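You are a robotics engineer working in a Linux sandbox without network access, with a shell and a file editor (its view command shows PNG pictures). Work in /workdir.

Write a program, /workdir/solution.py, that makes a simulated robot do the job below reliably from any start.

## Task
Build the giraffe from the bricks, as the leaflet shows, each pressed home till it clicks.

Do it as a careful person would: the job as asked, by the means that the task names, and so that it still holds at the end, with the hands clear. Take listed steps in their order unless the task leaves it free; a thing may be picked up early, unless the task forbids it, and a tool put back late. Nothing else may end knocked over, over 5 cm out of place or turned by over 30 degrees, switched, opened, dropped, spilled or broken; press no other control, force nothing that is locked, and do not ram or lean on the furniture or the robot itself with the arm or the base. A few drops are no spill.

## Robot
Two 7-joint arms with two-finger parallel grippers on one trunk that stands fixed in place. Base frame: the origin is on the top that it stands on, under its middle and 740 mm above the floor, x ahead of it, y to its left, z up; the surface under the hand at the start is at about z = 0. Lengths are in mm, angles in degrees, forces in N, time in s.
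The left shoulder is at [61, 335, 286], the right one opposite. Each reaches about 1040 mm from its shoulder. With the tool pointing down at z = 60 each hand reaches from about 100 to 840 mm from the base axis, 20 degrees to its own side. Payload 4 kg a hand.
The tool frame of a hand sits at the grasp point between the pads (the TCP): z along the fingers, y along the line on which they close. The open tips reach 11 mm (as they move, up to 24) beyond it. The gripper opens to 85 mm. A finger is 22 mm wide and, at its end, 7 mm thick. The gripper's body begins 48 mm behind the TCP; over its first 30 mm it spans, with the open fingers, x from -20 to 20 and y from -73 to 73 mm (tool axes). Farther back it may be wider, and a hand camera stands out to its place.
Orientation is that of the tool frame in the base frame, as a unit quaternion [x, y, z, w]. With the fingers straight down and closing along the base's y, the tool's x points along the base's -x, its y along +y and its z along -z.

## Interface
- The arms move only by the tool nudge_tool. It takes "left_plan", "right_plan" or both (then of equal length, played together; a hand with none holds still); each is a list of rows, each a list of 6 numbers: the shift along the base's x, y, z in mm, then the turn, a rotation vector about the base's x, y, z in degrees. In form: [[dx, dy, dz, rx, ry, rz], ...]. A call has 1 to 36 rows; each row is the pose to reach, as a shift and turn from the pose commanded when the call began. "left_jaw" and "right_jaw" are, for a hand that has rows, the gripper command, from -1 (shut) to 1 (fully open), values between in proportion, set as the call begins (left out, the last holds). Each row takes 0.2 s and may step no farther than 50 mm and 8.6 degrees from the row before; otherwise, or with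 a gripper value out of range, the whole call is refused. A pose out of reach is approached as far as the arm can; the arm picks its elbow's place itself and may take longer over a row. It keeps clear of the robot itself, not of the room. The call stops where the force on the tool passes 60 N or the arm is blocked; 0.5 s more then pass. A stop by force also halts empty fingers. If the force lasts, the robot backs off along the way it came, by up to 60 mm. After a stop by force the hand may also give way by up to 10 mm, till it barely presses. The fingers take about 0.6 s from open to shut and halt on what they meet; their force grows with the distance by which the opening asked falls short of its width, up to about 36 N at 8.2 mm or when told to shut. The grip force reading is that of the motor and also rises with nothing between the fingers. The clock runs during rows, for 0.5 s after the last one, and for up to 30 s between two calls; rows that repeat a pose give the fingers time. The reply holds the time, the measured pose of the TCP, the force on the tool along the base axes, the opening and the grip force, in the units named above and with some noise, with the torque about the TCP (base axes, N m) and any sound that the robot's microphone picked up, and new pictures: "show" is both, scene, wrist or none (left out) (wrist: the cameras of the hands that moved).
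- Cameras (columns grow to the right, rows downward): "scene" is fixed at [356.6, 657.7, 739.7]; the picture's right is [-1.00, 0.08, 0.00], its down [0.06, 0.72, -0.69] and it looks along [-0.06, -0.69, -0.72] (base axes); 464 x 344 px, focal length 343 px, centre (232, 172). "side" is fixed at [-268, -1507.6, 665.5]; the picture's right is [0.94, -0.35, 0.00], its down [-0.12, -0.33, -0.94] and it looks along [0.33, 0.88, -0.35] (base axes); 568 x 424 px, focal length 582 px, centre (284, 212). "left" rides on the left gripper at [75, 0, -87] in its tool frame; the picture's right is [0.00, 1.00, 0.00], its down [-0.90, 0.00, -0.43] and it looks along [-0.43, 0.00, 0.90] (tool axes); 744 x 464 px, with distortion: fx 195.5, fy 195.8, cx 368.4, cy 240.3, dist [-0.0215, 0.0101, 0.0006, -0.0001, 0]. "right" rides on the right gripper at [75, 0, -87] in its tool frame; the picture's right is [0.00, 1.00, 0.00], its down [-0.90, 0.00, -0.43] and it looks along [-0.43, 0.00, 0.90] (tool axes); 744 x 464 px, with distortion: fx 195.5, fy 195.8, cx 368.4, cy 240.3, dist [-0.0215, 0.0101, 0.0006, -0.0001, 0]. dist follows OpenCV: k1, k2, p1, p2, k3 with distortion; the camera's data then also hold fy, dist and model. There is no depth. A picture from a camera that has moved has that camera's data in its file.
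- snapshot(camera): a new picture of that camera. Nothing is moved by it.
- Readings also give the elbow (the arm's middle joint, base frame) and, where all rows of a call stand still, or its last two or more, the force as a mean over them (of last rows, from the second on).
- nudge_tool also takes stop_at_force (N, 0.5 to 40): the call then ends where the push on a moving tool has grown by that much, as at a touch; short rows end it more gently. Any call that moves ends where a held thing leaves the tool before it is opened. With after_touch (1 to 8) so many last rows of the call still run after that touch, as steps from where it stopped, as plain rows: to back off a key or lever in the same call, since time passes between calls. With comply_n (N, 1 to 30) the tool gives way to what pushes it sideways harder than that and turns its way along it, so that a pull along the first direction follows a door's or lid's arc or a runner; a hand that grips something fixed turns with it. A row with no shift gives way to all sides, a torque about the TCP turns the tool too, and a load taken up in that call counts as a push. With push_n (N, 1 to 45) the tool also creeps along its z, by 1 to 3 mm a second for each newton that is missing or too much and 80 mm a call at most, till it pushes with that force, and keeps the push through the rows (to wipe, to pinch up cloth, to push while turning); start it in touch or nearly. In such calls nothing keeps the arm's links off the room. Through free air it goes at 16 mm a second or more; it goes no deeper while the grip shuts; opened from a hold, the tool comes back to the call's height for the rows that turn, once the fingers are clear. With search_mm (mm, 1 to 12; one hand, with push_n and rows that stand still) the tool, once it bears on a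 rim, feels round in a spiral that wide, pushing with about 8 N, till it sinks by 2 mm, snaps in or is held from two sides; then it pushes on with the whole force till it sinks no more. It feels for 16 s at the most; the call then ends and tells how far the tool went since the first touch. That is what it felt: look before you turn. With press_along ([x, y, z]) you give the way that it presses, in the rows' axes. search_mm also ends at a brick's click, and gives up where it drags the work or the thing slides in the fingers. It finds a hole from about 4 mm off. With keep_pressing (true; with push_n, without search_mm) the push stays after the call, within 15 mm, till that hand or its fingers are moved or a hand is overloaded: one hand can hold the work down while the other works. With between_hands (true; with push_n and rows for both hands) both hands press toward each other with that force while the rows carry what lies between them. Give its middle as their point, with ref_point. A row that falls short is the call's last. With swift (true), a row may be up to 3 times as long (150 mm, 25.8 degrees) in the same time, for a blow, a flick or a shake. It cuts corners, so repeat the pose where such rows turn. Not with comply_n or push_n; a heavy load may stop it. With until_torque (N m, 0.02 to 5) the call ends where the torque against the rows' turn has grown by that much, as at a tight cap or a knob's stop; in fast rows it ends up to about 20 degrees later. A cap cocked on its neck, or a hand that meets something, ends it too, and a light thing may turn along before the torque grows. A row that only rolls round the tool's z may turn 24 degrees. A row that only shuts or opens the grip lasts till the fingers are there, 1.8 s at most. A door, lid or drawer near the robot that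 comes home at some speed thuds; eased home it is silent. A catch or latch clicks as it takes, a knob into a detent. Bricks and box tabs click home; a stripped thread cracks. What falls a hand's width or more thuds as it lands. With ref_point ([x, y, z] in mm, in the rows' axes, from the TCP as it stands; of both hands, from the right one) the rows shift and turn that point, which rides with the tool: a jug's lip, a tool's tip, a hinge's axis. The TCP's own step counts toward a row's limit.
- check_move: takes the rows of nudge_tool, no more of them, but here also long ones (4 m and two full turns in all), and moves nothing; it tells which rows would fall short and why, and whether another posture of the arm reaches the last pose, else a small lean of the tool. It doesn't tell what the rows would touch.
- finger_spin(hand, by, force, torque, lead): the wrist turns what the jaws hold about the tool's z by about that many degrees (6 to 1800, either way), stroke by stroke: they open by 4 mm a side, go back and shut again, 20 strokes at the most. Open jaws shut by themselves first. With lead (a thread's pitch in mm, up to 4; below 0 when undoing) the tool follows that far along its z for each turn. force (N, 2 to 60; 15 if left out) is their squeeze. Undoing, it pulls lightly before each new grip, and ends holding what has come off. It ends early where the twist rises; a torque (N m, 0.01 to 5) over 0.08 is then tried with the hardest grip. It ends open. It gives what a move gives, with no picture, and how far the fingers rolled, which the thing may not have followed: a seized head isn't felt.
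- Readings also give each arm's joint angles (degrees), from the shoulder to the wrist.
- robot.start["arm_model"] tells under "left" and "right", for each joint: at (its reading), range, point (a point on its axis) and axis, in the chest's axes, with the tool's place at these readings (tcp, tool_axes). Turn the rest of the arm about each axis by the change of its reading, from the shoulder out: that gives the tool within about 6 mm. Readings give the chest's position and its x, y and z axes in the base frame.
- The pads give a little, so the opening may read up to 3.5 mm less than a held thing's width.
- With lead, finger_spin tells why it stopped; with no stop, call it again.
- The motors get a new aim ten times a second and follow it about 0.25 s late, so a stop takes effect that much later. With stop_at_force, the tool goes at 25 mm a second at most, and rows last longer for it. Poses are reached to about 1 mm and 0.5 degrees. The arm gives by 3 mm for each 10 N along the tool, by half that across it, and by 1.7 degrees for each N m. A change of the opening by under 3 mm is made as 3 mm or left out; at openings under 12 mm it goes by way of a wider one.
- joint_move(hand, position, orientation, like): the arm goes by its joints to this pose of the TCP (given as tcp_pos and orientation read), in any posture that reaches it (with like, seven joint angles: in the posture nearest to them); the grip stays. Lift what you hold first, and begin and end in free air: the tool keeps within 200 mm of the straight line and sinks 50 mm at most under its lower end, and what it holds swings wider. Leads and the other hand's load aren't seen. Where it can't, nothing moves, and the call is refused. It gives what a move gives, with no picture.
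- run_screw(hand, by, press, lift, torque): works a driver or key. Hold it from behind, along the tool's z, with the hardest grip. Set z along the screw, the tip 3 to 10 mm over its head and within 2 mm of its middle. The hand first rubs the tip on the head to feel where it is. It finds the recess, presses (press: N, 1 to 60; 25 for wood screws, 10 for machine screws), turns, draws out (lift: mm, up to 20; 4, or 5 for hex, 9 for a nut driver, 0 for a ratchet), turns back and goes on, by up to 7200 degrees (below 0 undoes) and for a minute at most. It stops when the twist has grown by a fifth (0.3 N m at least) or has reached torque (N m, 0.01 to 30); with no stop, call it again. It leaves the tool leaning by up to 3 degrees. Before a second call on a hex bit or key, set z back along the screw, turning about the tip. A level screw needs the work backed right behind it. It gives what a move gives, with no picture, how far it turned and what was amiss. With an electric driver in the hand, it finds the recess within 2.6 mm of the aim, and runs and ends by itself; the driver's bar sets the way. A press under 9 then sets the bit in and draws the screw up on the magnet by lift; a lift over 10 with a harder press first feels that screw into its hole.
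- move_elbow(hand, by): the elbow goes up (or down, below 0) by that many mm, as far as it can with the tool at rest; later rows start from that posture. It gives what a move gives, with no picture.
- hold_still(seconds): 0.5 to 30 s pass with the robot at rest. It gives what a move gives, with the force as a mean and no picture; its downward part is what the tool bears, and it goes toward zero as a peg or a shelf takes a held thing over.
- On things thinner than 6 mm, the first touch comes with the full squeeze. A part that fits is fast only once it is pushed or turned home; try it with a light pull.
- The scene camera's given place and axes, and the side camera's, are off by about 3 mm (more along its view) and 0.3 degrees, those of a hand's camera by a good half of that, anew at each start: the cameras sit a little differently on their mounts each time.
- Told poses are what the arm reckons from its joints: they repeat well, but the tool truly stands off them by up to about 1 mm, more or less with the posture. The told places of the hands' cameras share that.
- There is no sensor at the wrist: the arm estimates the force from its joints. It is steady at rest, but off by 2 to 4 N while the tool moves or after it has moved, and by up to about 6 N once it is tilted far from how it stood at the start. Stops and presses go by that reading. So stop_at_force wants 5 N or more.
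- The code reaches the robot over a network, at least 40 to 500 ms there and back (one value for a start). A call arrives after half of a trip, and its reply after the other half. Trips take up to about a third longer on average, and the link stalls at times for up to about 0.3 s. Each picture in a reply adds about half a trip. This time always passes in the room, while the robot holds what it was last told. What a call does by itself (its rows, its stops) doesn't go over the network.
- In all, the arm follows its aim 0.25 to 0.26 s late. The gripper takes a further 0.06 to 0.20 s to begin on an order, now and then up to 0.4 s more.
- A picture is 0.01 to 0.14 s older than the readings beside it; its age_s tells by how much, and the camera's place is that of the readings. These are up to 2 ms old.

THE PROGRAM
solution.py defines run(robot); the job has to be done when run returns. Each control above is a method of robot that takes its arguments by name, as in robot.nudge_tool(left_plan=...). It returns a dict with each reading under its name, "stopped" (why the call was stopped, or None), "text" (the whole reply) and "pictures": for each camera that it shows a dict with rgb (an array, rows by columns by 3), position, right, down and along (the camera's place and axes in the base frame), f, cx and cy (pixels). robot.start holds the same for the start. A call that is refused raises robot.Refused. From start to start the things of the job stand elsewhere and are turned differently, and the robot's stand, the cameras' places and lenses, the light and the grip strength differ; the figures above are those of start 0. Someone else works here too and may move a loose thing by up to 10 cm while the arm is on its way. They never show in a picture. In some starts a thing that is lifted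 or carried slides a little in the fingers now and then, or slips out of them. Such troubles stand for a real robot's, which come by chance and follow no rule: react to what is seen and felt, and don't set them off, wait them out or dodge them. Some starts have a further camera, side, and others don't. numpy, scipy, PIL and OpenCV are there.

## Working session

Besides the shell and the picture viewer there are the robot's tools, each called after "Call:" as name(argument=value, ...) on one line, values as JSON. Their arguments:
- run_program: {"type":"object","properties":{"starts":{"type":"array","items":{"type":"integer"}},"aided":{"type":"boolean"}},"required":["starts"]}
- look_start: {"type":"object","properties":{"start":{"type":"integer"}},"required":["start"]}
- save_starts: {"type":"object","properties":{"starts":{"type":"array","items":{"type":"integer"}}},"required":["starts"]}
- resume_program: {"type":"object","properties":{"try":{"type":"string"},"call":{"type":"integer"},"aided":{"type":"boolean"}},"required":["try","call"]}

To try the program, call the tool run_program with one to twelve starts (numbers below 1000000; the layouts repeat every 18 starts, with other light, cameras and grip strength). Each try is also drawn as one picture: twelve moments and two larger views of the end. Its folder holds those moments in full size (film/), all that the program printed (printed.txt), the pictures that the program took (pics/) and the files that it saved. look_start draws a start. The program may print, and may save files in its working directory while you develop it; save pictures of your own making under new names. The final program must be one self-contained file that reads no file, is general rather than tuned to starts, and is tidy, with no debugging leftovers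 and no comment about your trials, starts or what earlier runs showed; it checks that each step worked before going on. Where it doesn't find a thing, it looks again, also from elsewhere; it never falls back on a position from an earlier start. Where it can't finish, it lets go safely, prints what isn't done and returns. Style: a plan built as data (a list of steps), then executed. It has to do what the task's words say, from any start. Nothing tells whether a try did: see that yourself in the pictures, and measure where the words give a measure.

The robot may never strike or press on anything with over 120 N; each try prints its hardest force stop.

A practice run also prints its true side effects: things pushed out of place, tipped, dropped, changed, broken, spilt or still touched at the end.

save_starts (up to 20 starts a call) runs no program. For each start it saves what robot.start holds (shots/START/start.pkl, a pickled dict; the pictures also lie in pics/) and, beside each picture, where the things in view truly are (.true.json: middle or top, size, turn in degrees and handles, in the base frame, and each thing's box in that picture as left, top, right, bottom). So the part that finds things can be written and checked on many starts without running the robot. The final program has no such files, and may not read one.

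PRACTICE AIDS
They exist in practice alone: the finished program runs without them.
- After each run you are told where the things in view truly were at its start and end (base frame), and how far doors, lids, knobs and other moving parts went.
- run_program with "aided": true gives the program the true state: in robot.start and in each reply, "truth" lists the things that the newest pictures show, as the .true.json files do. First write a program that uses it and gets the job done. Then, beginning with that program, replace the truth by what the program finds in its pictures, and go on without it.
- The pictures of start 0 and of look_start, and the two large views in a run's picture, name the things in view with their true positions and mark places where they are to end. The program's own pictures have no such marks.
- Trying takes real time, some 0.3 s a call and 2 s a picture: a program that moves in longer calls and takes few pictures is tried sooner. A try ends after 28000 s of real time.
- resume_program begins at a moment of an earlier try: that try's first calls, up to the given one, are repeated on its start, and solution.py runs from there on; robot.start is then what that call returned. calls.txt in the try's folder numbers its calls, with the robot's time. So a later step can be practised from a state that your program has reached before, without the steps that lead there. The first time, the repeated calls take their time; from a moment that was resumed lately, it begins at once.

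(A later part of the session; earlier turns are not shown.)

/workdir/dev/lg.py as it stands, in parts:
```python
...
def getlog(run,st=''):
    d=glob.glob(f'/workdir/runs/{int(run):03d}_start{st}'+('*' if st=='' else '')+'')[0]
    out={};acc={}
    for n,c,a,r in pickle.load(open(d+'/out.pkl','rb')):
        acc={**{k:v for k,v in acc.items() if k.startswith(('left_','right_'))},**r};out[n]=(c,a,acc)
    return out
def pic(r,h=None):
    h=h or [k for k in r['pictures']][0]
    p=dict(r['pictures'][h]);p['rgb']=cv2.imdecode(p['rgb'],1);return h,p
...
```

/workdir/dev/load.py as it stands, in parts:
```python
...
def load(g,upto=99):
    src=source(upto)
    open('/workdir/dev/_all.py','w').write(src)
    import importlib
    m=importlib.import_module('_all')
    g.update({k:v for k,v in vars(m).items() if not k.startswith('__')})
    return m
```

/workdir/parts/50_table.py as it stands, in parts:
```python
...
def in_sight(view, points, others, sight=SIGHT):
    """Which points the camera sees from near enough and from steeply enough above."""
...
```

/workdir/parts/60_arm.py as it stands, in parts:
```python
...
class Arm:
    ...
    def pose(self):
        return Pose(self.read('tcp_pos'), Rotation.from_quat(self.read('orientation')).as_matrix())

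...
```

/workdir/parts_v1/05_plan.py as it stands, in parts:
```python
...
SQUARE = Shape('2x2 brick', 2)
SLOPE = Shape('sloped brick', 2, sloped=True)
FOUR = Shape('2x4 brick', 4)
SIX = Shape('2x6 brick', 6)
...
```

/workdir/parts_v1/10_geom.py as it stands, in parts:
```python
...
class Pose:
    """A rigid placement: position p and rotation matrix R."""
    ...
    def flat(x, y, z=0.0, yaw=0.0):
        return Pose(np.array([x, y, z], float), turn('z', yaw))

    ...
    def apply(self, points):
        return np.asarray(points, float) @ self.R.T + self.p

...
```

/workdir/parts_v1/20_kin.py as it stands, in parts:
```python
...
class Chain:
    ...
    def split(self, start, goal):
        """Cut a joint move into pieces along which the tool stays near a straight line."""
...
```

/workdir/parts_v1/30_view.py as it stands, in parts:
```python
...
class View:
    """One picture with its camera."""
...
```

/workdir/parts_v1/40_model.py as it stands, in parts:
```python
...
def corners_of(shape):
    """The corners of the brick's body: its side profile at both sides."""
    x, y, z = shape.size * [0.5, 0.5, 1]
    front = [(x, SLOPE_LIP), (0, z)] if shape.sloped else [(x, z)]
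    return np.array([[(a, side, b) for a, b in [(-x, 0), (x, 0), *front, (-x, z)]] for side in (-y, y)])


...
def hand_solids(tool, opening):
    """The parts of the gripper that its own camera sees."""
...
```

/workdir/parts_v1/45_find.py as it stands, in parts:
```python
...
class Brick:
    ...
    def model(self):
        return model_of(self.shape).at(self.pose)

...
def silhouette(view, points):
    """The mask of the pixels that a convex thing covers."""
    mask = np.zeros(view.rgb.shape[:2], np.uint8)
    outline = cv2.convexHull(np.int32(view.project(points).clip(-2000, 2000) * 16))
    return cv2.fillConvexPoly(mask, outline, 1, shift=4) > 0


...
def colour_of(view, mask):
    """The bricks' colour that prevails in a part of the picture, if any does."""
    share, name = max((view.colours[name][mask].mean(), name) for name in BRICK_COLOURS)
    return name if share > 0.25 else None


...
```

```bash
cd /workdir; cat parts/70_build.py
```

```text
# ---------------------------------------------------------------------------------------------
# Doing the job
# ---------------------------------------------------------------------------------------------

PRESS_IN_HAND, PRESS_ON_TOP = 23.0, 46.0    # held by its sides, a brick slides under a harder push
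WIGGLES = (1.2, 1.6, 1.2, 2.2, 1.6)         # how far it is slid round on the studs, try by try
TRIAL_LIFT = 7.0
BARE_SEAT = 0.22
TRIES_PER_STEP = 8


@dataclass(eq=False)
class Load:
    """The brick in a hand."""
    arm: Arm
    brick: Brick
    width: float
    held: Pose      # the brick in the tool frame
    unmoved: bool = True

    @property
    def there(self):
        return abs(self.arm.opening - self.width) < 3.5

    @property
    def pose(self):
        return self.arm.pose @ self.held


def nearest_turn(shape, pose, like):
    """Of the poses that are the same for this shape, the one that is turned most like another."""
    return max((pose @ Pose.flat(0, 0, 0, spin) for spin in shape.same_turns),
               key=lambda one: np.trace(one.R.T @ like.R))


def bearers(step):
    """Where along the plate's studs the step's brick has something under it."""
    below = [other.along for other in PLAN
             if other.level == step.level - 1 and other.shape.length <= step.shape.length
             and abs(other.along - step.along) < (other.shape.length + step.shape.length) / 2]
    return below or [step.along]


class Builder:
    def __init__(self, robot):
        self.link = Link(robot)
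        self.arms = [Arm(self.link, side) for side in ('left', 'right')]
        self.rng = np.random.default_rng(0)
        self.table, self.load = Table(None, [arm.chain.foot for arm in self.arms]), None
        self.focus = np.array([300.0, 0.0, 0.0])    # where a search begins

    # --- getting about -----------------------------------------------------------------------

    def chooser(self):
        return Chooser(self.table, self.arms)

    def travel(self, arm, q):
        """Take an arm through free air to a posture."""
        other, = (one for one in self.arms if one is not arm)
        balls = [HAND_BALLS, finger_balls(arm.opening)]
        if self.load and self.load.arm is arm:
            balls.append(held_balls(self.load.brick.shape, self.load.held))
        obstacles = self.table.overhead() + other.chain.capsules(other.q)
        way = arm.chain.route(arm.q, q, np.vstack(balls), obstacles, self.rng)
        if way is None:
            raise Trouble(f'the {arm.side} arm finds no free way')
        for waypoint in way:
            for piece in arm.chain.split(arm.q, waypoint):
                arm.swing(piece)

    def park(self, arm):
        if np.abs(arm.q - arm.parked).max() > 12:
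            self.travel(arm, arm.parked)

    def go(self, stop):
        """Bring the hand to the pose before a stop, with the other arm out of the way."""
        self.park(*(one for one in self.arms if one is not stop.arm))
        if np.abs(stop.arm.q - stop.q).max() > 3:
            self.travel(stop.arm, stop.q)

    # --- looking -----------------------------------------------------------------------------

    def hand(self, arm):
        """What hides part of the table from that hand's camera."""
        solids = hand_solids(arm.pose, arm.opening)
        if self.load and self.load.arm is arm:
            return np.concatenate([solids, model_of(self.load.brick.shape).at(self.load.pose).solids])
        return solids

    def sight_plate(self, arm, view):
        """The plate's pose in this picture, or None. Its height also trims the camera's place."""
        plate = self.table.locate_plate(view, self.hand(arm))
        if plate and np.linalg.norm(plate.p - view.pose.p) < 420 and arm.pose.R[2, 2] < -0.9:
            error = plate.p[2]
            if abs(arm.camera_trim + error) < 7:
                arm.camera_trim += error
                view.pose, plate = view.pose.shifted(-error * UP), plate.shifted(-error * UP)
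        return plate

    def take_in(self, arm, view):
        plate = self.table.plate
        if plate is None or in_sight(view, plate.apply(rim_marks(0, 5)), self.hand(arm)).mean() > 0.5:
            self.sight_plate(arm, view)
        self.table.notice(view, self.hand(arm))

    def look_at(self, point, distance):
        stop = self.chooser().lookout(point, distance, self.rng)
        note('look_at', point, distance, stop and stop.arm.side)  #DEV
        if stop:
            self.go(stop)
            self.take_in(stop.arm, stop.arm.picture())

    def sweep(self, done, distance, looks=16):
        """Look at the parts of the table not yet seen, the near ones first, until done() holds."""
        table = self.table
        for _ in range(looks):
            cells = table.cells[table.unseen]
            if done() or not len(cells):
                return
            crowd = (np.linalg.norm(cells[:, None] - cells, axis=2) < distance / 2).sum(1)
            point = cells[(np.sqrt(crowd) - np.linalg.norm(cells - self.focus, axis=1) / 110).argmax()]
            table.unseen &= np.linalg.norm(table.cells - point, axis=1) > 70
            self.look_at(point, distance)

    def survey(self):
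        """Find the leaflet, the plate and as many bricks as the plan has."""
        views = {name: View(picture) for name, picture in self.link.readings['pictures'].items()}
        stand = find_leaflet(list(views.values()))
        for arm in self.arms:
            if stand is None:
                arm.move(arm.aim.shifted(150 * UP), stride=40)
                views[arm.side] = arm.picture()
                stand = find_leaflet(list(views.values()))
        self.table = table = Table(stand, [arm.chain.foot for arm in self.arms])
        for arm in self.arms:
            self.take_in(arm, views[arm.side])
        self.sweep(lambda: table.plate and not any(map(table.lacks, BRICK_COLOURS)), 300, looks=3)
        if table.plate is None:
            self.find_plate()

    def find_plate(self):
        """Look for the plate where it was, then all over the table."""
        table, before = self.table, self.table.plate
        if before:
            self.look_at(before.p + [0, 0, 10], 230 + table.height)
        for distance in (330, 260):
            table.unseen[:] = True
            self.sweep(lambda: table.plate is not before, distance)
        if table.plate is before:
            raise DeadEnd('the base plate is not to be seen')

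    def find(self, step):
        """The known bricks of the step's kind; where there is none, look for one."""
        table = self.table

        def fitting():
            return [brick for brick in table.bricks if brick.is_for(step) and brick.score > GOOD_FIT]

        def inspect():
            alike = [brick for brick in table.bricks if brick.colour == step.colour]
            for brick in sorted(alike, key=lambda one: (one.score > GOOD_FIT, -one.seen_from)):
                if not fitting() and brick in table.bricks and not all(brick.rank[:2]):
                    table.bricks.remove(brick)
                    self.look_at(brick.middle, 200)

        for distance in (280, 230, 280):
            self.sweep(lambda: fitting() or not table.lacks(step.colour), distance)
            inspect()
            self.sweep(fitting, distance)
            inspect()
            if fitting():
                return fitting()
            table.unseen[:] = True
            for brick in table.bricks:
                brick.seen_from = np.inf
        raise DeadEnd('no such brick is to be seen')

    def sight_load(self, view):
        """Bring the held brick's place in the hand up to date; object if it isn't what it should be."""
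        load, tool = self.load, self.load.arm.pose
        model, hand = model_of(load.brick.shape), hand_solids(tool, load.arm.opening)
        guess = load.pose
        frame = np.c_[unit(np.cross(tool.R[:, 1], UP)), tool.R[:, 1], UP]
        kept, _ = slide(view, model, guess, hand, (0.8, 0.8, 0), (5, 4, 0), frame)
        kept, score = refine(view, model, kept, (3, 3, 0.6 if load.unmoved else 1.0, 0.2, 0.3, 0.3), hand, frame)
        middle = Pose(tool.apply([0, 0, tip_reach(load.width) - 6]), frame)
        tried = [slide(view, model, middle @ Pose(np.zeros(3), turn('y', pitch)) @ middle.inverse() @ kept,
                       hand, (1.5, 0, 1.5), (8, 0, 7), frame) for pitch in range(-36, 37, 6)]
        free = max(tried, key=lambda one: one[1])[0]
        for _ in range(2):
            free, free_score = refine(view, model, free, (3, 3, 3, 0.3, 4, 0.3), hand, frame)
        apart = np.linalg.norm(free.apply(model.points) - kept.apply(model.points), axis=1).max()
        gain = evidence(view, model, free, hand) / max(evidence(view, model, kept, hand), 0.1)
        note('load', (tool.inverse() @ kept).p, score, 'free', frame.T @ (free.p - kept.p), frame.T @ rotvec(free.R @ kept.R.T), free_score, gain)  #DEV
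        if apart > 1.5 and gain > 1.06:
            kept, score, load.unmoved = free, free_score, False
        elif load.unmoved:
            kept = Pose(kept.p, guess.R)
        if score < GOOD_FIT:
            raise Trouble('the brick in the hand is not seen as expected')
        seen = tool.inverse() @ kept
        load.held = tool.inverse() @ kept.shifted((guess.p[2] - kept.p[2]) * UP) if load.unmoved else seen
        return seen

    # --- taking and leaving ------------------------------------------------------------------

    def choose(self, step):
        """The next transfer that clears the plate, or brings a brick to the step's seat or nearer."""
        bricks = self.find(step)
        bricks = [brick for brick in self.table.bricks
                  if brick.score > GOOD_FIT and self.table.on_plate(brick)][:1] or bricks
        chooser = self.chooser()
        direct = list(filter(None, (chooser.direct(brick, step) for brick in bricks if brick.is_for(step))))
        if direct:
            return min(direct, key=lambda transfer: transfer.cost)
        for brick in bricks:
            transfer = chooser.relay(brick, step if brick.is_for(step) else None, self.rng)
            if transfer:
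                return transfer
            self.table.bricks.remove(brick)
            self.look_at(brick.middle, 200)
        raise Trouble('no arm can get at the brick')

    def take(self, transfer):
        """Look at the brick from close by and, if it lies as believed, pick it up."""
        arm, grip, planned = transfer.take.arm, transfer.grip, transfer.take.tool
        opening = grip.width + TAKING_ROOM
        self.go(transfer.take)
        arm.move(transfer.take.before, opening=opening, rest=2)
        self.table.bricks.remove(transfer.brick)
        self.take_in(arm, arm.picture())
        for brick in self.table.bricks:
            if brick.is_for(transfer.brick) and all(brick.rank[:2]):
                pose = nearest_turn(brick.shape, brick.pose, planned @ grip.tool.inverse())
                tool = pose @ grip.tool
                alike = np.linalg.norm(tool.p - planned.p) < 15 and np.trace(tool.R.T @ planned.R) > 2.95
                stop = alike and self.chooser().at_table(arm, tool, opening, brick)
                if stop:
                    break
        else:
            return False
        self.table.bricks.remove(brick)
        self.focus = brick.pose.p
        arm.retreat = stop.before
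        arm.move(stop.before.towards(tool, 0.4))
        arm.move(tool, stride=8, stop_at_force=12)
        arm.move(tool, opening=0, rest=3)
        held = grip.tool.inverse()
        held = held.shifted((arm.pose.inverse().apply(pose.p) - held.p) * [1, 0, 1])
        self.load = Load(arm, brick, grip.width, held)
        if not self.load.there:
            self.load = None
            arm.move(tool, opening=opening, rest=3)
            raise Trouble('the fingers did not close on the brick as meant')
        return True

    def withdraw(self, arm):
        """Go back into free air from between the bricks."""
        target, arm.retreat = arm.retreat, None
        if target:
            arm.move(target)

    def release(self):
        arm, width = self.load.arm, self.load.width
        self.load = None
        arm.move(arm.aim, opening=width + LEAVING_ROOM, rest=3)
        self.withdraw(arm)

    def set_down(self, stop, settles):
        """Leave the held brick on the table, to settle in that pose."""
        arm, brick = stop.arm, self.load.brick
        self.go(stop)
        view = arm.picture()
        self.take_in(arm, view)
        if not self.chooser().at_table(arm, stop.tool, self.load.width + LEAVING_ROOM, None):
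            raise Trouble('the spot on the table is not free')
        with suppress(Trouble):
            self.sight_load(view)
        lowest = (stop.tool @ self.load.held).apply(hull_of(brick.shape))[:, 2].min()
        tool = stop.tool.shifted(max(0.5 - lowest, -1.0) * UP)
        arm.retreat = stop.before
        arm.move(stop.before.towards(tool, 0.7))
        with suppress(Trouble):
            arm.move(tool, stride=3, rest=1, stop_at_force=8)
        self.release()
        self.focus = settles.p
        self.table.bricks.append(replace(brick, pose=settles, seen_from=np.inf))
        self.take_in(arm, arm.picture())

    def fetch(self, step):
        """Get the step's brick into a hand, in a grip that can seat it.

        Gives the stop at the seat, or None for a brick that clings to the plate already.
        """
        for _ in range(10):
            transfer = self.choose(step)
            note('transfer', step, transfer.take.arm.side, transfer.brick.pose.p, 'tool z', transfer.take.tool.R[:, 2], 'to', transfer.settles and transfer.settles.p, transfer.leave.tool.R[:, 2])  #DEV
            if not self.take(transfer):
                continue
            arm, brick = self.load.arm, self.load.brick
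            if brick.upright and self.table.on_plate(brick) and not self.try_lift(arm):
                return None
            self.withdraw(arm)
            if transfer.settles is None:
                return transfer.leave
            self.set_down(transfer.leave, transfer.settles)
        raise Trouble('the brick could not be taken')

    # --- seating -----------------------------------------------------------------------------

    def home_pose(self, step, view, plate):
        """The tool's pose at which the held brick is home, as this picture has it."""
        if plate is None:
            raise Trouble('the plate is not where it was')
        held = self.sight_load(view)
        seat = nearest_turn(step.shape, plate @ step.seat, self.load.pose)
        seat = Pose.flat(*seat.p, seat.yaw)
        home = seat @ held.inverse()
        tips = held.inverse().apply([(x, 0, tip_reach(self.load.width)) for x in (-11, 11)])
        hold = (plate.inverse() @ seat).apply(tips.mean(0))[0] / STUD_PITCH - step.along - step.hold_at
        note('home', (seat.inverse() @ self.load.arm.pose @ held).p, rotvec((seat.inverse() @ self.load.arm.pose @ held).R), 'tips', tips[:, 2], hold, 'dz', (self.load.arm.pose @ held).p[2] - self.load.pose.p[2], plate.p[2])  #DEV
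        lowest = STUD_HEIGHT + 0.3 if step.level in (0, 3) else 1.0
        if tips[:, 2].min() < lowest or tips[:, 2].mean() > 15 or abs(hold) > 0.5 or home.R[2, 2] > -0.9:
            raise Trouble('the brick has slid too far in the fingers')
        return home

    def approach(self, step, stop):
        """Bring the held brick to just over its seat, following the plate if that has moved."""
        arm = stop.arm
        for _ in range(4):
            self.go(stop)
            view = arm.picture()
            plate = self.sight_plate(arm, view)
            home = self.home_pose(step, view, plate)
            stop = self.chooser().at_seat(arm, home, self.load.width + LEAVING_ROOM, step)
            if stop is None:
                raise Trouble('the seat is out of reach in this grip')
            if gap(home.p, arm.pose.p) < 14:
                break
        else:
            raise Trouble('the hand does not get over the seat')
        if self.table.seat_shows(view, plate, step, self.hand(arm)) < BARE_SEAT:
            raise Trouble('the seat is not bare')
        aside = sum(2.0 * np.sign(step.along - other.along) * self.table.plate.R[:, 0]
                    for other in self.table.built
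                    if other.level == step.level and abs(step.along - other.along) == 2)
        arm.retreat = stop.before
        arm.move(stop.before.shifted(aside), home.shifted(aside + 28 * UP))
        arm.move(home.shifted(aside + 15 * UP), home.shifted(aside / 4 + 12 * UP), stride=7, rest=1)

    def wiggle(self, arm, home, radius):
        """Set the brick lightly on the studs and slide it round there, so that it drops between them."""
        touch = home.shifted(1.8 * UP)
        arm.move(home.shifted(9 * UP), touch, stride=1.0)
        shares = np.linspace(0, 1, int(14 * radius))[1:]
        angles = self.rng.uniform(0, 2 * np.pi) + 2 * np.pi * (0.6 + radius) * shares
        spiral = radius * np.sqrt(shares)[:, None] * np.c_[np.cos(angles), np.sin(angles), 0 * angles]
        note('  touch', arm.pose.p - home.p, arm.read('wrist_force'))  #DEV
        arm.move(*map(touch.shifted, spiral), touch)
        note('  wiggled', arm.pose.p - home.p, arm.read('wrist_force'))  #DEV

    def press(self, arm, home, limit, idle):
        """Push down toward a height until it clicks or the force is at its limit; then ease off."""
        heard, force = self.link.clicks, np.zeros(3)
        target = arm.aim.shifted((home - 3 - arm.aim.p[2]) * UP)
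        with suppress(Trouble):
            while True:
                force = arm.weigh(target) - idle
                note('  press', arm.aim.p[2] - home, arm.pose.p[2] - home, force, self.link.clicks - heard)  #DEV
                if (self.link.clicks > heard or force[2] > limit - 2 or arm.pose.p[2] < home - 2.5
                        or arm.aim.p[2] < home - 1.3 * SAG * limit - 2):
                    break
                deeper = np.clip(SAG * (limit - force[2]), 1, limit / 9)
                target = arm.aim.shifted(0.1 * force * [1, 1, 0] - deeper * UP)
        arm.move(Pose(arm.pose.p + 0.03 * force[2] * UP, arm.aim.R), stride=6, rest=1)

    def try_lift(self, arm):
        """Lift the held brick a little. Gives the picture from there, or None if the plate came too."""
        start = arm.aim
        arm.move(start.shifted(TRIAL_LIFT * UP), stride=3, rest=1)
        view = arm.picture()
        rests, risen = (slide(view, self.table.build, self.table.plate.shifted(height * UP), self.hand(arm),
                              (0.8, 0.8, 1), (5, 5, 2))[1] for height in (0, TRIAL_LIFT))
        note('lift', rests, risen)  #DEV
        if rests > max(risen, 0.25):
            return view
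        arm.move(start, stride=2, rest=1)
        return None

    def press_in(self, step):
        """Work the held brick onto its studs, until it clicks or at least clings to them."""
        arm, heard = self.load.arm, self.link.clicks
        view = arm.picture()
        for radius in WIGGLES:
            home = self.home_pose(step, view, self.table.locate_plate(view, self.hand(arm)))
            if gap(home.p, arm.pose.p) > 5:
                raise Trouble('the plate or the brick has moved')
            home = home.shifted(TEST_OFFSET())  #DEV
            idle = arm.read('wrist_force')
            self.wiggle(arm, home, radius)
            self.press(arm, home.p[2], PRESS_IN_HAND, idle)
            if self.link.clicks > heard:
                return
            if not self.load.there:
                raise Trouble('the brick has left the fingers')
            view = self.try_lift(arm)
            if view is None:
                return
        raise Trouble('the brick does not find its studs')

    def press_on_top(self, arm, step):
        """Push a brick with the shut fingers, over each thing that bears it. Gives how proud it stands."""
        plate, proud = self.table.plate, []
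        arm.move(arm.aim, opening=0, rest=3)
        for along in bearers(step):
            top = plate.apply([along * STUD_PITCH, 0, step.seat.p[2] + BRICK_HEIGHT + STUD_HEIGHT])
            top -= 6 * step.shape.sloped * (plate @ step.seat).R[:, 0]
            rot = arm.aim.R
            home = Pose(top - tip_reach(0) * rot[:, 2] + PAD_HALF_WIDTH * abs(rot[2, 0]) * UP, rot)
            arm.retreat = Pose(np.r_[home.p[:2], max(arm.aim.p[2], home.p[2] + 12)], rot)
            arm.move(arm.retreat, home.shifted(7 * UP), rest=1)
            self.press(arm, home.p[2], PRESS_ON_TOP, arm.read('wrist_force'))
            proud.append(arm.pose.p[2] - home.p[2])
            self.withdraw(arm)
        arm.move(arm.aim.shifted(10 * UP), opening=46, rest=3)
        return max(proud)

    def build(self, step):
        """Fetch the step's brick and seat it; finish from above what the grip could not press."""
        stop = self.fetch(step)
        arm, heard = self.load.arm, self.link.clicks
        if stop:
            self.approach(step, stop)
            self.press_in(step)
        clicked = self.link.clicks > heard
        if clicked:
            self.table.built.append(step)
        self.release()
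        view = arm.picture()
        plate = self.sight_plate(arm, view)
        if not plate or self.table.brick_shows(view, plate, step, self.hand(arm)) < GOOD_FIT:
            raise Trouble('the brick is not seen on its seat')
        if not clicked or len(bearers(step)) > 1:
            proud = self.press_on_top(arm, step)
            if not clicked:
                if self.link.clicks == heard and proud > 1.8:
                    raise Trouble('the brick did not go home')
                self.table.built.append(step)

    # --- when something goes wrong -----------------------------------------------------------

    def recover(self):
        """Get the hands into free air and empty, and look at the plate afresh."""
        if self.load:
            self.load.arm.move(self.load.arm.aim, opening=0, rest=3)
            if not self.load.there:
                self.focus, self.load = self.load.arm.pose.p * [1, 1, 0], None
        for arm in self.arms:
            self.withdraw(arm)
        self.table.unseen[:] = True
        if self.load:
            load = self.load
            found = self.chooser().resting_place(load.arm, load.brick.shape, load.held, load.width, self.rng)
            if found is None:
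                raise Trouble('there is no place to set the brick down')
            self.set_down(*found)
        self.find_plate()

    def carry_out(self, plan):
        """Do the steps in their order, taking up the work again after each mishap."""
        mishaps, troubled = Counter(), False
        while True:
            step = next((step for step in plan if step not in self.table.built), None)
            try:
                if troubled:
                    self.recover()
                    troubled = False
                elif step:
                    self.build(step)
                else:
                    return
            except Trouble as trouble:
                print(f'{step or "at the end"}: {trouble}')
                mishaps[step], troubled = mishaps[step] + 1, True
                if mishaps[step] >= TRIES_PER_STEP or isinstance(trouble, DeadEnd):
                    return

    def finish(self):
        """Leave nothing in the hands and take both arms clear."""
        with suppress(Trouble):
            if self.load:
                self.recover()
        for arm in sorted(self.arms, key=lambda one: -one.pose.p[2]):
            with suppress(Trouble):
                self.withdraw(arm)
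                self.park(arm)


def run(robot):
    builder = Builder(robot)
    try:
        builder.survey()
        builder.carry_out(PLAN)
    except Trouble as trouble:
        print(trouble)
    builder.finish()
    left = [step for step in PLAN if step not in builder.table.built]
    print('\n'.join(f'Not done: {step}' for step in left) or 'The giraffe is built.')
```

```bash
cd /workdir; cat parts/20_kin.py parts/35_leaflet.py; cat dev/make.sh dev/tail.py dev/x_data.py dev/lg.py dev/load.py dev/vis.py dev/mont.py; ls runs | tr '\n' ' '
```

```text
# ---------------------------------------------------------------------------------------------
# The robot's body: kinematics, clearance, routes
# ---------------------------------------------------------------------------------------------

TRUNK = [Capsule((0, 0, -20), (0, 0, 15), 52), Capsule((0, 0, 0), (0, 0, 100), 38),
         Box(Pose.flat(-25, 0, 103), np.array([100, 30, 18])),
         Capsule((-5, 0, 115), (-145, 0, 660), 22), Capsule((-140, 0, 660), (-90, 0, 850), 75)]

# Balls (x, y, z, radius) in the tool frame that cover the hand behind the fingers.
HAND_BALLS = np.array(
    [(0, 0, z, 42) for z in range(-280, -119, 32)]
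    + [(0, 0, -100, 36), (0, -18, -72, 26), (0, 18, -72, 26), (-43, 0, -96, 22), (-43, 0, -116, 22),
       (55, 0, -116, 14), (82, -9, -100, 21), (82, 9, -100, 21),
       (58, -30, -156, 24), (58, 0, -156, 24), (58, 30, -156, 24)], float)
JOINT_MARGIN = np.array([6, 6, 6, 4, 6, 5, 5])


def tip_reach(opening):
    """How far the finger tips stand beyond the TCP; they swing on a link as they close."""
    return float(np.sqrt(57.0 ** 2 - (opening / 2 - 5) ** 2) - 32.5)


def finger_balls(opening):
    y, z = opening / 2, tip_reach(opening)
    one = ([(x, y + 3.5, z - 4, 4.5) for x in (-7.5, 0, 7.5)]
           + [(x, y + 4, z - back, 6) for x in (-6, 6) for back in (13, 23, 33)]
           + [(x, y + 14, z - 46, 14) for x in (-6, 6)]
           + [(0, y / 2 + 32, z - 64, 21), (0, y / 2 + 28, -72, 21)])
    return np.array(one + [(x, -y, z, r) for x, y, z, r in one], float)


class Chain:
    """Kinematics of one arm, for many postures at once."""

    def __init__(self, model, chest):
        self.at = np.array(model['at'])
        self.low, self.high = np.array(model['range']).T + np.outer([1, -1], JOINT_MARGIN)
        self.points = chest.apply(model['point'])
        self.axes = unit(model['axis']) @ chest.R.T
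        self.tool = chest @ Pose(np.array(model['tcp']),
                                 Rotation.from_matrix(np.array(model['tool_axes']).T).as_matrix())
        self.foot = self.points[0] * [1, 1, 0]
        self.column = Capsule(self.foot, self.foot + UP * self.points[1, 2], 50)

    def forward(self, q):
        """Joint places, joint axes, TCP places and tool rotations of the postures q."""
        angles = np.radians(np.atleast_2d(q) - self.at)
        count = len(angles)
        rot, shift = np.tile(np.eye(3), (count, 1, 1)), np.zeros((count, 3))
        points, axes = np.empty((2, count, 7, 3))
        for i, (point, axis) in enumerate(zip(self.points, self.axes)):
            points[:, i], axes[:, i] = rot @ point + shift, rot @ axis
            cross, angle = np.cross(np.eye(3), axis), angles[:, i, None, None]
            rot = rot @ (np.eye(3) + np.sin(angle) * cross + (1 - np.cos(angle)) * (cross @ cross))
            shift = points[:, i] - rot @ point
        return points, axes, rot @ self.tool.p + shift, rot @ self.tool.R

    def pose(self, q):
        _, _, place, rot = self.forward(q)
        return Pose(place[0], rot[0])

    def solve(self, places, rots, seeds, keep_swivel=False, rounds=40):
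        """Postures near the seeds that reach the poses, and which of them do."""
        q, lever = np.array(seeds, float), 250.0
        for _ in range(rounds):
            points, axes, place, rot = self.forward(q)
            twist = Rotation.from_matrix(rots @ rot.transpose(0, 2, 1)).as_rotvec()
            error = np.hstack([places - place, lever * twist])
            reached = np.linalg.norm(error, axis=1) < 0.3
            if reached.all():
                break
            jac = np.concatenate([np.cross(axes, place[:, None] - points), lever * axes], 2)
            if keep_swivel:
                jac[:, 2] = 0
            normal = jac.transpose(0, 2, 1) @ jac + 50 * np.eye(6)
            step = np.degrees(jac @ np.linalg.solve(normal, error[..., None]))[..., 0]
            q += step / np.maximum(1, np.abs(step).max(1, keepdims=True) / 20)
            q[:, 3] = np.clip(q[:, 3], self.low[3], self.high[3])
            if keep_swivel:
                q = (q + 180) % 360 - 180
        return q, reached & ((q >= self.low) & (q <= self.high)).all(1)

    def postures(self, pose):
        """The elbow-up postures that reach a pose, the plainest first."""
        wrist = pose.apply(self.tool.inverse().apply(self.points[5]))
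        span = np.linalg.norm(wrist - self.points[1])
        if not 235 < span < 740:
            return []
        heading = np.degrees(np.arctan2(*(wrist - self.foot)[1::-1])) * self.axes[0, 2]
        seeds = np.array([(heading, span / 12, swivel, 200 - span / 4.2, 0, bend, 0)
                          for swivel in (0, 25, -25) for bend in (45, -45)])
        _, axes, _, rot = self.forward(seeds)
        side = rot[:, :, 1]
        seeds[:, 6] = np.degrees(np.arctan2((np.cross(side, pose.R[:, 1]) * axes[:, 6]).sum(1),
                                            side @ pose.R[:, 1]))
        q, good = self.solve(pose.p, pose.R, seeds, keep_swivel=True)
        found = []
        for one in sorted(q[good], key=self.strain):
            if all(np.abs(one - other).max() > 5 for other in found):
                found.append(one)
        return found

    def strain(self, q):
        """How awkward a posture is: twisted, or near the ends of its joints."""
        room = np.minimum(q - self.low, self.high - q)
        return abs(q[2]) / 25 + abs(q[4]) / 60 + (np.maximum(0, 1 - room / 14) ** 2).sum() * 3

    def follow(self, q, poses):
        """Postures along a short way of the tool, or None where a joint runs out."""
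        way, good = self.solve(np.array([pose.p for pose in poses]),
                               np.array([pose.R for pose in poses]), [q] * len(poses), rounds=15)
        return way if good.all() else None

    def capsules(self, q):
        """The arm as an obstacle to the other one."""
        (points,), _, (place,), (rot,) = self.forward(q)
        return [self.column, Capsule(points[1], points[3], 62), Capsule(points[3], points[5], 55),
                Capsule(points[5], place - 140 * rot[:, 2], 50),
                Capsule(place - 120 * rot[:, 2], place - 60 * rot[:, 2], 105)]

    def clearance(self, q, tool_balls, obstacles):
        """For each posture, the free space round the arm and round each of the tool's balls."""
        points, _, place, rot = self.forward(q)
        shares = np.linspace(0, 1, 7)[:, None]
        upper = points[:, None, 1] + shares[2:] * (points[:, None, 3] - points[:, None, 1])
        fore = points[:, None, 3] + shares[1:] * (points[:, None, 5] - points[:, None, 3])
        hand = place[:, None] + tool_balls[:, :3] @ rot.transpose(0, 2, 1)
        centres = np.concatenate([upper, fore, hand], 1)
        radii = np.r_[[60] * 5, [52] * 6, tool_balls[:, 3]]
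        free = centres[..., 2].copy()
        for obstacle in obstacles:
            free = np.minimum(free, obstacle.distance(centres))
        own = np.minimum(self.column.distance(hand),
                         Capsule(points[:, None, 1], points[:, None, 3], 55).distance(hand))
        free[:, 11:] = np.minimum(free[:, 11:], own)
        return free - radii

    def route(self, start, goal, tool_balls, obstacles, rng):
        """Waypoints of a free way through joint space, or None."""
        ends = self.clearance(np.array([start, goal]), tool_balls, obstacles)
        needed = np.minimum(ends.min(0) - 3, 25)

        def line(a, b):
            return np.linspace(a, b, int(np.abs(a - b).max() / 2) + 3)

        def free(a, b):
            return all((self.clearance(q, tool_balls, obstacles) >= needed).all()
                       for q in (line(a, b)[::6], line(a, b)))

        def near(q):
            spread = rng.uniform(0.2, 1.5) * np.array([25, 25, 8, 25, 15, 25, 30])
            lean_back = np.array([0, -0.6, 0, 0, 0, 0, 0])
            return np.clip(q + spread * (rng.normal(size=7) + lean_back), self.low, self.high)

        def length(way):
            return np.abs(np.diff(way, axis=0)).max(1).sum()

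        if free(start, goal):
            return [goal]
        ways, outs, ins = [], [], []
        for attempt in range(400):
            via = near(start + rng.uniform() * (goal - start))
            leaves, arrives = free(start, via), free(via, goal)
            if leaves and arrives:
                ways.append([start, via, goal])
            elif leaves:
                outs.append(via)
                ways += [[start, via, other, goal] for other in ins[-4:] if free(via, other)]
            elif arrives:
                ins.append(via)
                ways += [[start, other, via, goal] for other in outs[-4:] if free(other, via)]
            if len(ways) >= 8 or (ways and attempt > 60):
                break
        return min(ways, key=length)[1:] if ways else None

    def split(self, start, goal):
        """Cut a joint move into pieces along which the tool stays near a straight line."""
        _, _, places, _ = self.forward(np.linspace(start, goal, 15))
        stray = Capsule(places[0], places[-1] + 1e-3, 0).distance(places).max()
        sink = min(places[0, 2], places[-1, 2]) - places[:, 2].min()
        if stray < 150 and sink < 35:
            return [goal]
        middle = (start + goal) / 2
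        return self.split(start, middle) + self.split(middle, goal)


# ---------------------------------------------------------------------------------------------
# The leaflet's stand, which the arms have to keep off
# ---------------------------------------------------------------------------------------------

SHEET_WIDTH, SHEET_HEIGHT, SHEET_SLANT = 420.0, 297.0, 60.0


def on_sheet(sideways, upward):
    """Points of the sheet in the stand's frame (middle of the lower edge, x into the stand)."""
    side, up = np.array(list(itertools.product(sideways, upward)), float).T
    return np.c_[up * np.cos(np.radians(SHEET_SLANT)), side, up * np.sin(np.radians(SHEET_SLANT))]


def find_leaflet(views):
    """The stand's pose: white sheet, wood before and beside it, green plan in its last panel."""
    marks = [(on_sheet(np.linspace(-203, 203, 8), (8, 70, 130, 210, 285)), {'paper': 1, 'wood': -1}),
             (on_sheet(np.linspace(-200, 200, 9), (0,)) - [12, 0, 0], {'paper': -2, 'wood': 1}),
             (on_sheet((-222, 222), (15, 50, 90, 140)), {'paper': -0.7, 'wood': 1}),
             (on_sheet((-175, -150, -125), (30, 60)), {'green': 2})]
    layers = [(view, points, sum(weight * view.colours[name] for name, weight in weights.items()))
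              for view in views for points, weights in marks]

    def score(params):
        return sum(sample(image, view.project(spread_flat(points, params))).sum(1)
                   for view, points, image in layers)

    guesses = []
    for yaw in range(-125, 126, 10):
        grid = np.array(list(itertools.product(range(150, 1001, 25), range(-650, 651, 25), [yaw])))
        scores = score(grid)
        guesses += [(scores[i], grid[i]) for i in scores.argsort()[-2:]]
    guesses.sort(key=lambda guess: -guess[0])
    stages = [((10, 10, 3), (3, 3, 3)), ((3, 3, 1), (3, 3, 3))]
    (x, y, yaw), best = max((search(score, guess, stages) for _, guess in guesses[:8]),
                            key=lambda found: found[1])
    return Pose.flat(x, y, 0, yaw) if best > 30 else None


def leaflet_obstacles(stand):
    """The sheet, its prop and whatever stands behind them."""
    sheet = Pose(on_sheet([0], [SHEET_HEIGHT / 2])[0], turn('y', -SHEET_SLANT))
    return [Box(stand @ sheet, np.array([SHEET_HEIGHT / 2 + 8, SHEET_WIDTH / 2 + 8, 7])),
            Box(stand @ Pose.flat(140, 0, 50), np.array([75, SHEET_WIDTH / 2 + 8, 60])),
            Box(stand @ Pose.flat(480, 0, 500), np.array([250, 700, 800]))]


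#!/bin/bash
cd /workdir
if [ "$1" = final ]; then cat parts/*.py | grep -v '#DEV$' > solution.py; else cat parts/*.py dev/tail.py $1 > solution.py; fi
python -c "import ast;ast.parse(open('/workdir/solution.py').read())" && wc -l solution.py


import pickle,time,traceback
np.set_printoptions(suppress=True,precision=2,linewidth=250)
TEST_OFFSET=lambda:np.zeros(3)
LOG=[];NOW=[0,0]
def note(*a): print(f'[{NOW[0]} {NOW[1]:.0f}]',*[f'{x:.2f}' if isinstance(x,(float,np.floating)) else x for x in a])
def pack(r):
    r=dict(r);r['pictures']={k:{**p,'rgb':cv2.imencode('.png',np.asarray(p['rgb']))[1]} for k,p in r.get('pictures',{}).items()};return r
def record(control,args,r):
    NOW[0]+=1;NOW[1]=r.get('time',NOW[1])
    LOG.append((NOW[0],control,args,pack(r)))
    if r.get('stopped') or r.get('heard'): note('!!',control,r.get('stopped'),r.get('heard'))
_run=run
def run(robot):
    LOG.append((0,'start',{},pack(robot.start)))
    try: _run(robot)
    except Exception: print(traceback.format_exc())
    finally:
        note('cpu',time.process_time());pickle.dump(LOG,open('out.pkl','wb'));print(' '*3000)

def from_truth(t):
    n=t['name']
    if 'brick' not in n: return None
    col='lime' if 'light green' in n else n.split()[0]
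    sh=SLOPE if 'sloped' in n else SIX if 'six' in n else FOUR if 'four' in n else SQUARE
    return Brick(col,sh,Pose.flat(*t['centre'][:2],t['foot_top_z'][0],t['yaw']),1.0,100.0)
def _run(robot):
    b=Builder(robot);T=robot.start['truth'];rng=np.random.default_rng(int(sum(t['centre'][0] for t in T)))
    views={n:View(p) for n,p in robot.start['pictures'].items()}
    b.table=tb=Table(find_leaflet(list(views.values())),[a.chain.foot for a in b.arms])
    pl=[t for t in T if 'plate' in t['name']][0];tb.plate=Pose.flat(*pl['centre'][:2],0,pl['yaw'])
    tb.bricks=[x for x in map(from_truth,T) if x]
    for arm in b.arms:
        n=0
        for brick in [tb.bricks[i] for i in rng.permutation(len(tb.bricks))]:
            if n==2: break
            if brick.score<1 or (n==0 and brick.shape is SQUARE and brick.colour=='yellow'): continue
            ch=b.chooser();ways=[]
            for side in (0,180):
                grip=grip_on(brick.shape,tool_down(side),[UP],TIPS_OVER_STUDS)
                for spin in brick.shape.same_turns:
                    s=ch.at_table(arm,brick.pose@Pose.flat(0,0,0,spin)@grip.tool,46,brick)
                    if s: ways.append((s.cost+np.abs(s.q-arm.q).max()/70,s))
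            if not ways: continue
            s=min(ways,key=lambda w:w[0])[1]
            spot=tb.plate.apply([rng.uniform(-110,110),rng.uniform(-60,60),rng.uniform(70,170)])
            ds=[ch.stop(arm,t,t,46) for t in [Pose(spot,tool_down(y,rng.uniform(-20,10))) for y in range(0,360,45)]]
            ds=[d for d in ds if d]
            if not ds: continue
            n+=1
            try:
                b.go(s);arm.move(s.before,opening=46,rest=2);r=b.link.call('snapshot',camera=arm.side)
                now=[x for x in map(from_truth,r['truth']) if x and x.is_for(brick) and gap(x.pose.p,brick.pose.p)<4]
                if not now: brick.score=0.5;continue
                arm.move(s.tool,stride=15);arm.move(s.tool,opening=0,rest=2);arm.move(s.before)
                tb.bricks.remove(brick)
                d=min(ds,key=lambda d:np.abs(d.q-arm.q).max());b.travel(arm,d.q);note('inhand',brick.colour,brick.shape.name);arm.picture()
                way=np.r_[COMPASS[rng.integers(16)],0]*rng.uniform(0,40)
                arm.move(arm.aim.shifted(way),opening=85,stride=20,rest=2)
                T2=b.link.call('snapshot',camera=arm.side)['truth']
                c=[t for t in T2 if from_truth(t) and from_truth(t).is_for(brick) and all(gap(t['centre'],o.pose.p)>4 for o in tb.bricks)]
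                note('dropped',brick.colour,brick.shape.name,spot,[(t['centre'],t['tilt'],t['foot_top_z'],'inplate',tb.plate.inverse().apply(t['centre'])[:2].round()) for t in c])
                if c:
                    nb=from_truth(c[0]);nb.score=0.5;tb.bricks.append(nb)
                    st=Chooser(tb,b.arms).lookout(np.array(c[0]['centre']),200,rng)
                    if st and st.arm is arm: b.go(st);arm.picture()
            except Trouble as e: note('trouble',e);arm.move(arm.aim.shifted(30*UP),opening=85)
import pickle,cv2,numpy as np,glob
def getlog(run,st=''):
    d=glob.glob(f'/workdir/runs/{int(run):03d}_start{st}'+('*' if st=='' else '')+'')[0]
    out={};acc={}
    for n,c,a,r in pickle.load(open(d+'/out.pkl','rb')):
        acc={**{k:v for k,v in acc.items() if k.startswith(('left_','right_'))},**r};out[n]=(c,a,acc)
    return out
def pic(r,h=None):
    h=h or [k for k in r['pictures']][0]
    p=dict(r['pictures'][h]);p['rgb']=cv2.imdecode(p['rgb'],1);return h,p
def bgr(r,h=None): return pic(r,h)[1]['rgb'][...,::-1].copy()
import glob,sys
def source(upto=99,extra=''):
    return ''.join(open(f).read() for f in sorted(glob.glob('/workdir/parts/*.py')) if int(f.split('/')[-1][:2])<=upto)+extra
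def load(g,upto=99):
    src=source(upto)
    open('/workdir/dev/_all.py','w').write(src)
    import importlib
    m=importlib.import_module('_all')
    g.update({k:v for k,v in vars(m).items() if not k.startswith('__')})
    return m
import cv2,numpy as np
def overlay(g,view,items,others,box=None,k=5,pad=8):
    pts=[]
    for m,p in items:
        s=g['visible'](view,m,p,others);pts.append(view.project(p.apply(s.points)))
    allp=np.vstack(pts)
    if box is None:
        if not len(allp): return np.zeros((10,10,3),'u1')
        lo=np.maximum(allp.min(0).astype(int)-pad,0);hi=allp.max(0).astype(int)+pad;box=(*lo,*hi)
    x0,y0,x1,y1=box
    im=cv2.resize(view.rgb[y0:y1,x0:x1,::-1].astype('u1'),None,fx=k,fy=k,interpolation=cv2.INTER_CUBIC)
    for u in allp: cv2.circle(im,tuple((((u-[x0,y0]+.5)*k-.5)*16).astype(int).tolist()),14,(255,0,255),-1,cv2.LINE_AA,4)
    return im
def toolof(g,r,h):
    return g['Pose'](np.array(r[h+'_tcp_pos']),g['Rotation'].from_quat(r[h+'_orientation']).as_matrix()),r[h+'_grip_width']
import cv2,numpy as np,sys
def mont(ims,cols):
    h=max(i.shape[0] for i in ims);w=max(i.shape[1] for i in ims)
    rows=(len(ims)+cols-1)//cols
    o=np.zeros((rows*h,cols*w,3),np.uint8)
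    for k,i in enumerate(ims):
        o[k//cols*h:k//cols*h+i.shape[0],k%cols*w:k%cols*w+i.shape[1]]=i
    return o
002_start0 003_start0 004_start0 005_start0 006_start0 007_start0 008_start0 009_start0 009_start1 010_start0 011_start1 012_start20 012_start21 012_start22 012_start23 012_start24 012_start25 
```

```bash
cd /workdir; cat dev/truth.py; ls shots; cat > dev/cstat.py <<'E'
from load import *; M=load(globals())
from lg import *
import json,glob,pickle
M.note=lambda *a:0
def from_truth(t):
    n=t['name']
    if 'brick' not in n: return None
    col='lime' if 'light green' in n else n.split()[0]
    sh=SLOPE if 'sloped' in n else SIX if 'six' in n else FOUR if 'four' in n else SQUARE
    return Brick(col,sh,Pose.flat(*t['centre'][:2],t['foot_top_z'][0],t['yaw']),1.0,100.0)
def toolof(r,h):
    return Pose(np.array(r[h+'_tcp_pos']),Rotation.from_quat(r[h+'_orientation']).as_matrix()),r[h+'_grip_width']
def pictures():
    for d in sorted(glob.glob('/workdir/runs/*/out.pkl')):
        run,st=d.split('/')[-2].split('_start')
        if int(run)<8: continue
        L=getlog(run,st)
        for n,(c,a,r) in L.items():
            if 'truth' in r:
                for h in r.get('pictures',{}):
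                    if h in('left','right'): yield f'{run}_{st}',n,h,r
if __name__=='__main__':
    rows=[]
    for tag,n,h,r in pictures():
        v=View(pic(r,h)[1]);tool,op=toolof(r,h);hs=hand_solids(tool,op)
        bs=[(from_truth(t),t) for t in r['truth']];bs=[b for b,t in bs if b and t.get('tilt',0)<2]
        rgb=cv2.GaussianBlur(v.rgb,(0,0),0.8)
        red,green,blue=cv2.split(np.log(rgb+6));warm,deep=red-green,green-blue
        wood=(warm>0.08)&(warm<0.5)&(deep>0.15)&(deep<0.9)&(red>4.2)&(red<5.54)
        W=[np.median(p[wood]) for p in (warm,deep,red)]
        for b in bs:
            d=np.linalg.norm(b.pose.p-v.pose.p)
            if d>380: continue
            oth=np.concatenate([hs]+[o.model.solids[:1] for o in bs if o is not b])
            if in_sight(v,b.hull,oth).mean()<0.95: continue
            m=cv2.erode(np.uint8(silhouette(v,b.pose.apply(np.vstack(corners_of(b.shape))))),np.ones((5,5),'u1'))>0
            if m.sum()<30: continue
            px=rgb[m];px=px[np.random.permutation(len(px))[:150]]
            rows.append((tag,n,h,b.colour,d,W,px,colour_of(v,silhouette(v,b.hull))))
    pickle.dump(rows,open('/workdir/dev/cstat.pkl','wb'))
    from collections import Counter
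    print(len(rows),Counter((r[3],r[7]) for r in rows))
    print(Counter((r[0],r[2],r[3],r[7]) for r in rows if r[3]!=r[7]))
E
cd dev; time python cstat.py
```

```text
import json,glob,numpy as np,pickle
def truth(st):
    T={}
    for f in glob.glob(f'/workdir/shots/{st}/pics/*.true.json'):
        for t in json.load(open(f))['things']:
            T[(t['name'],tuple(t['centre']))]=t
    return list(T.values())
def start(st): return pickle.load(open(f'/workdir/shots/{st}/start.pkl','rb'))
0
1
10
11
12
13
14
15
16
17
2
3
4
5
6
7
8
9
1326 Counter({('yellow', 'yellow'): 645, ('orange', 'orange'): 272, ('lime', 'lime'): 201, ('brown', 'brown'): 188, ('orange', 'yellow'): 7, ('lime', None): 5, ('brown', None): 3, ('yellow', None): 3, ('orange', None): 2})
Counter({('009_1', 'right', 'orange', 'yellow'): 7, ('012_24', 'left', 'lime', None): 3, ('012_24', 'right', 'lime', None): 2, ('009_1', 'left', 'brown', None): 1, ('009_1', 'left', 'orange', None): 1, ('011_1', 'left', 'brown', None): 1, ('011_1', 'right', 'brown', None): 1, ('012_21', 'left', 'orange', None): 1, ('012_21', 'left', 'yellow', None): 1, ('012_21', 'right', 'yellow', None): 1, ('012_25', 'left', 'yellow', None): 1})
real	0m16.542s
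user	0m16.292s
sys	0m0.444s
```

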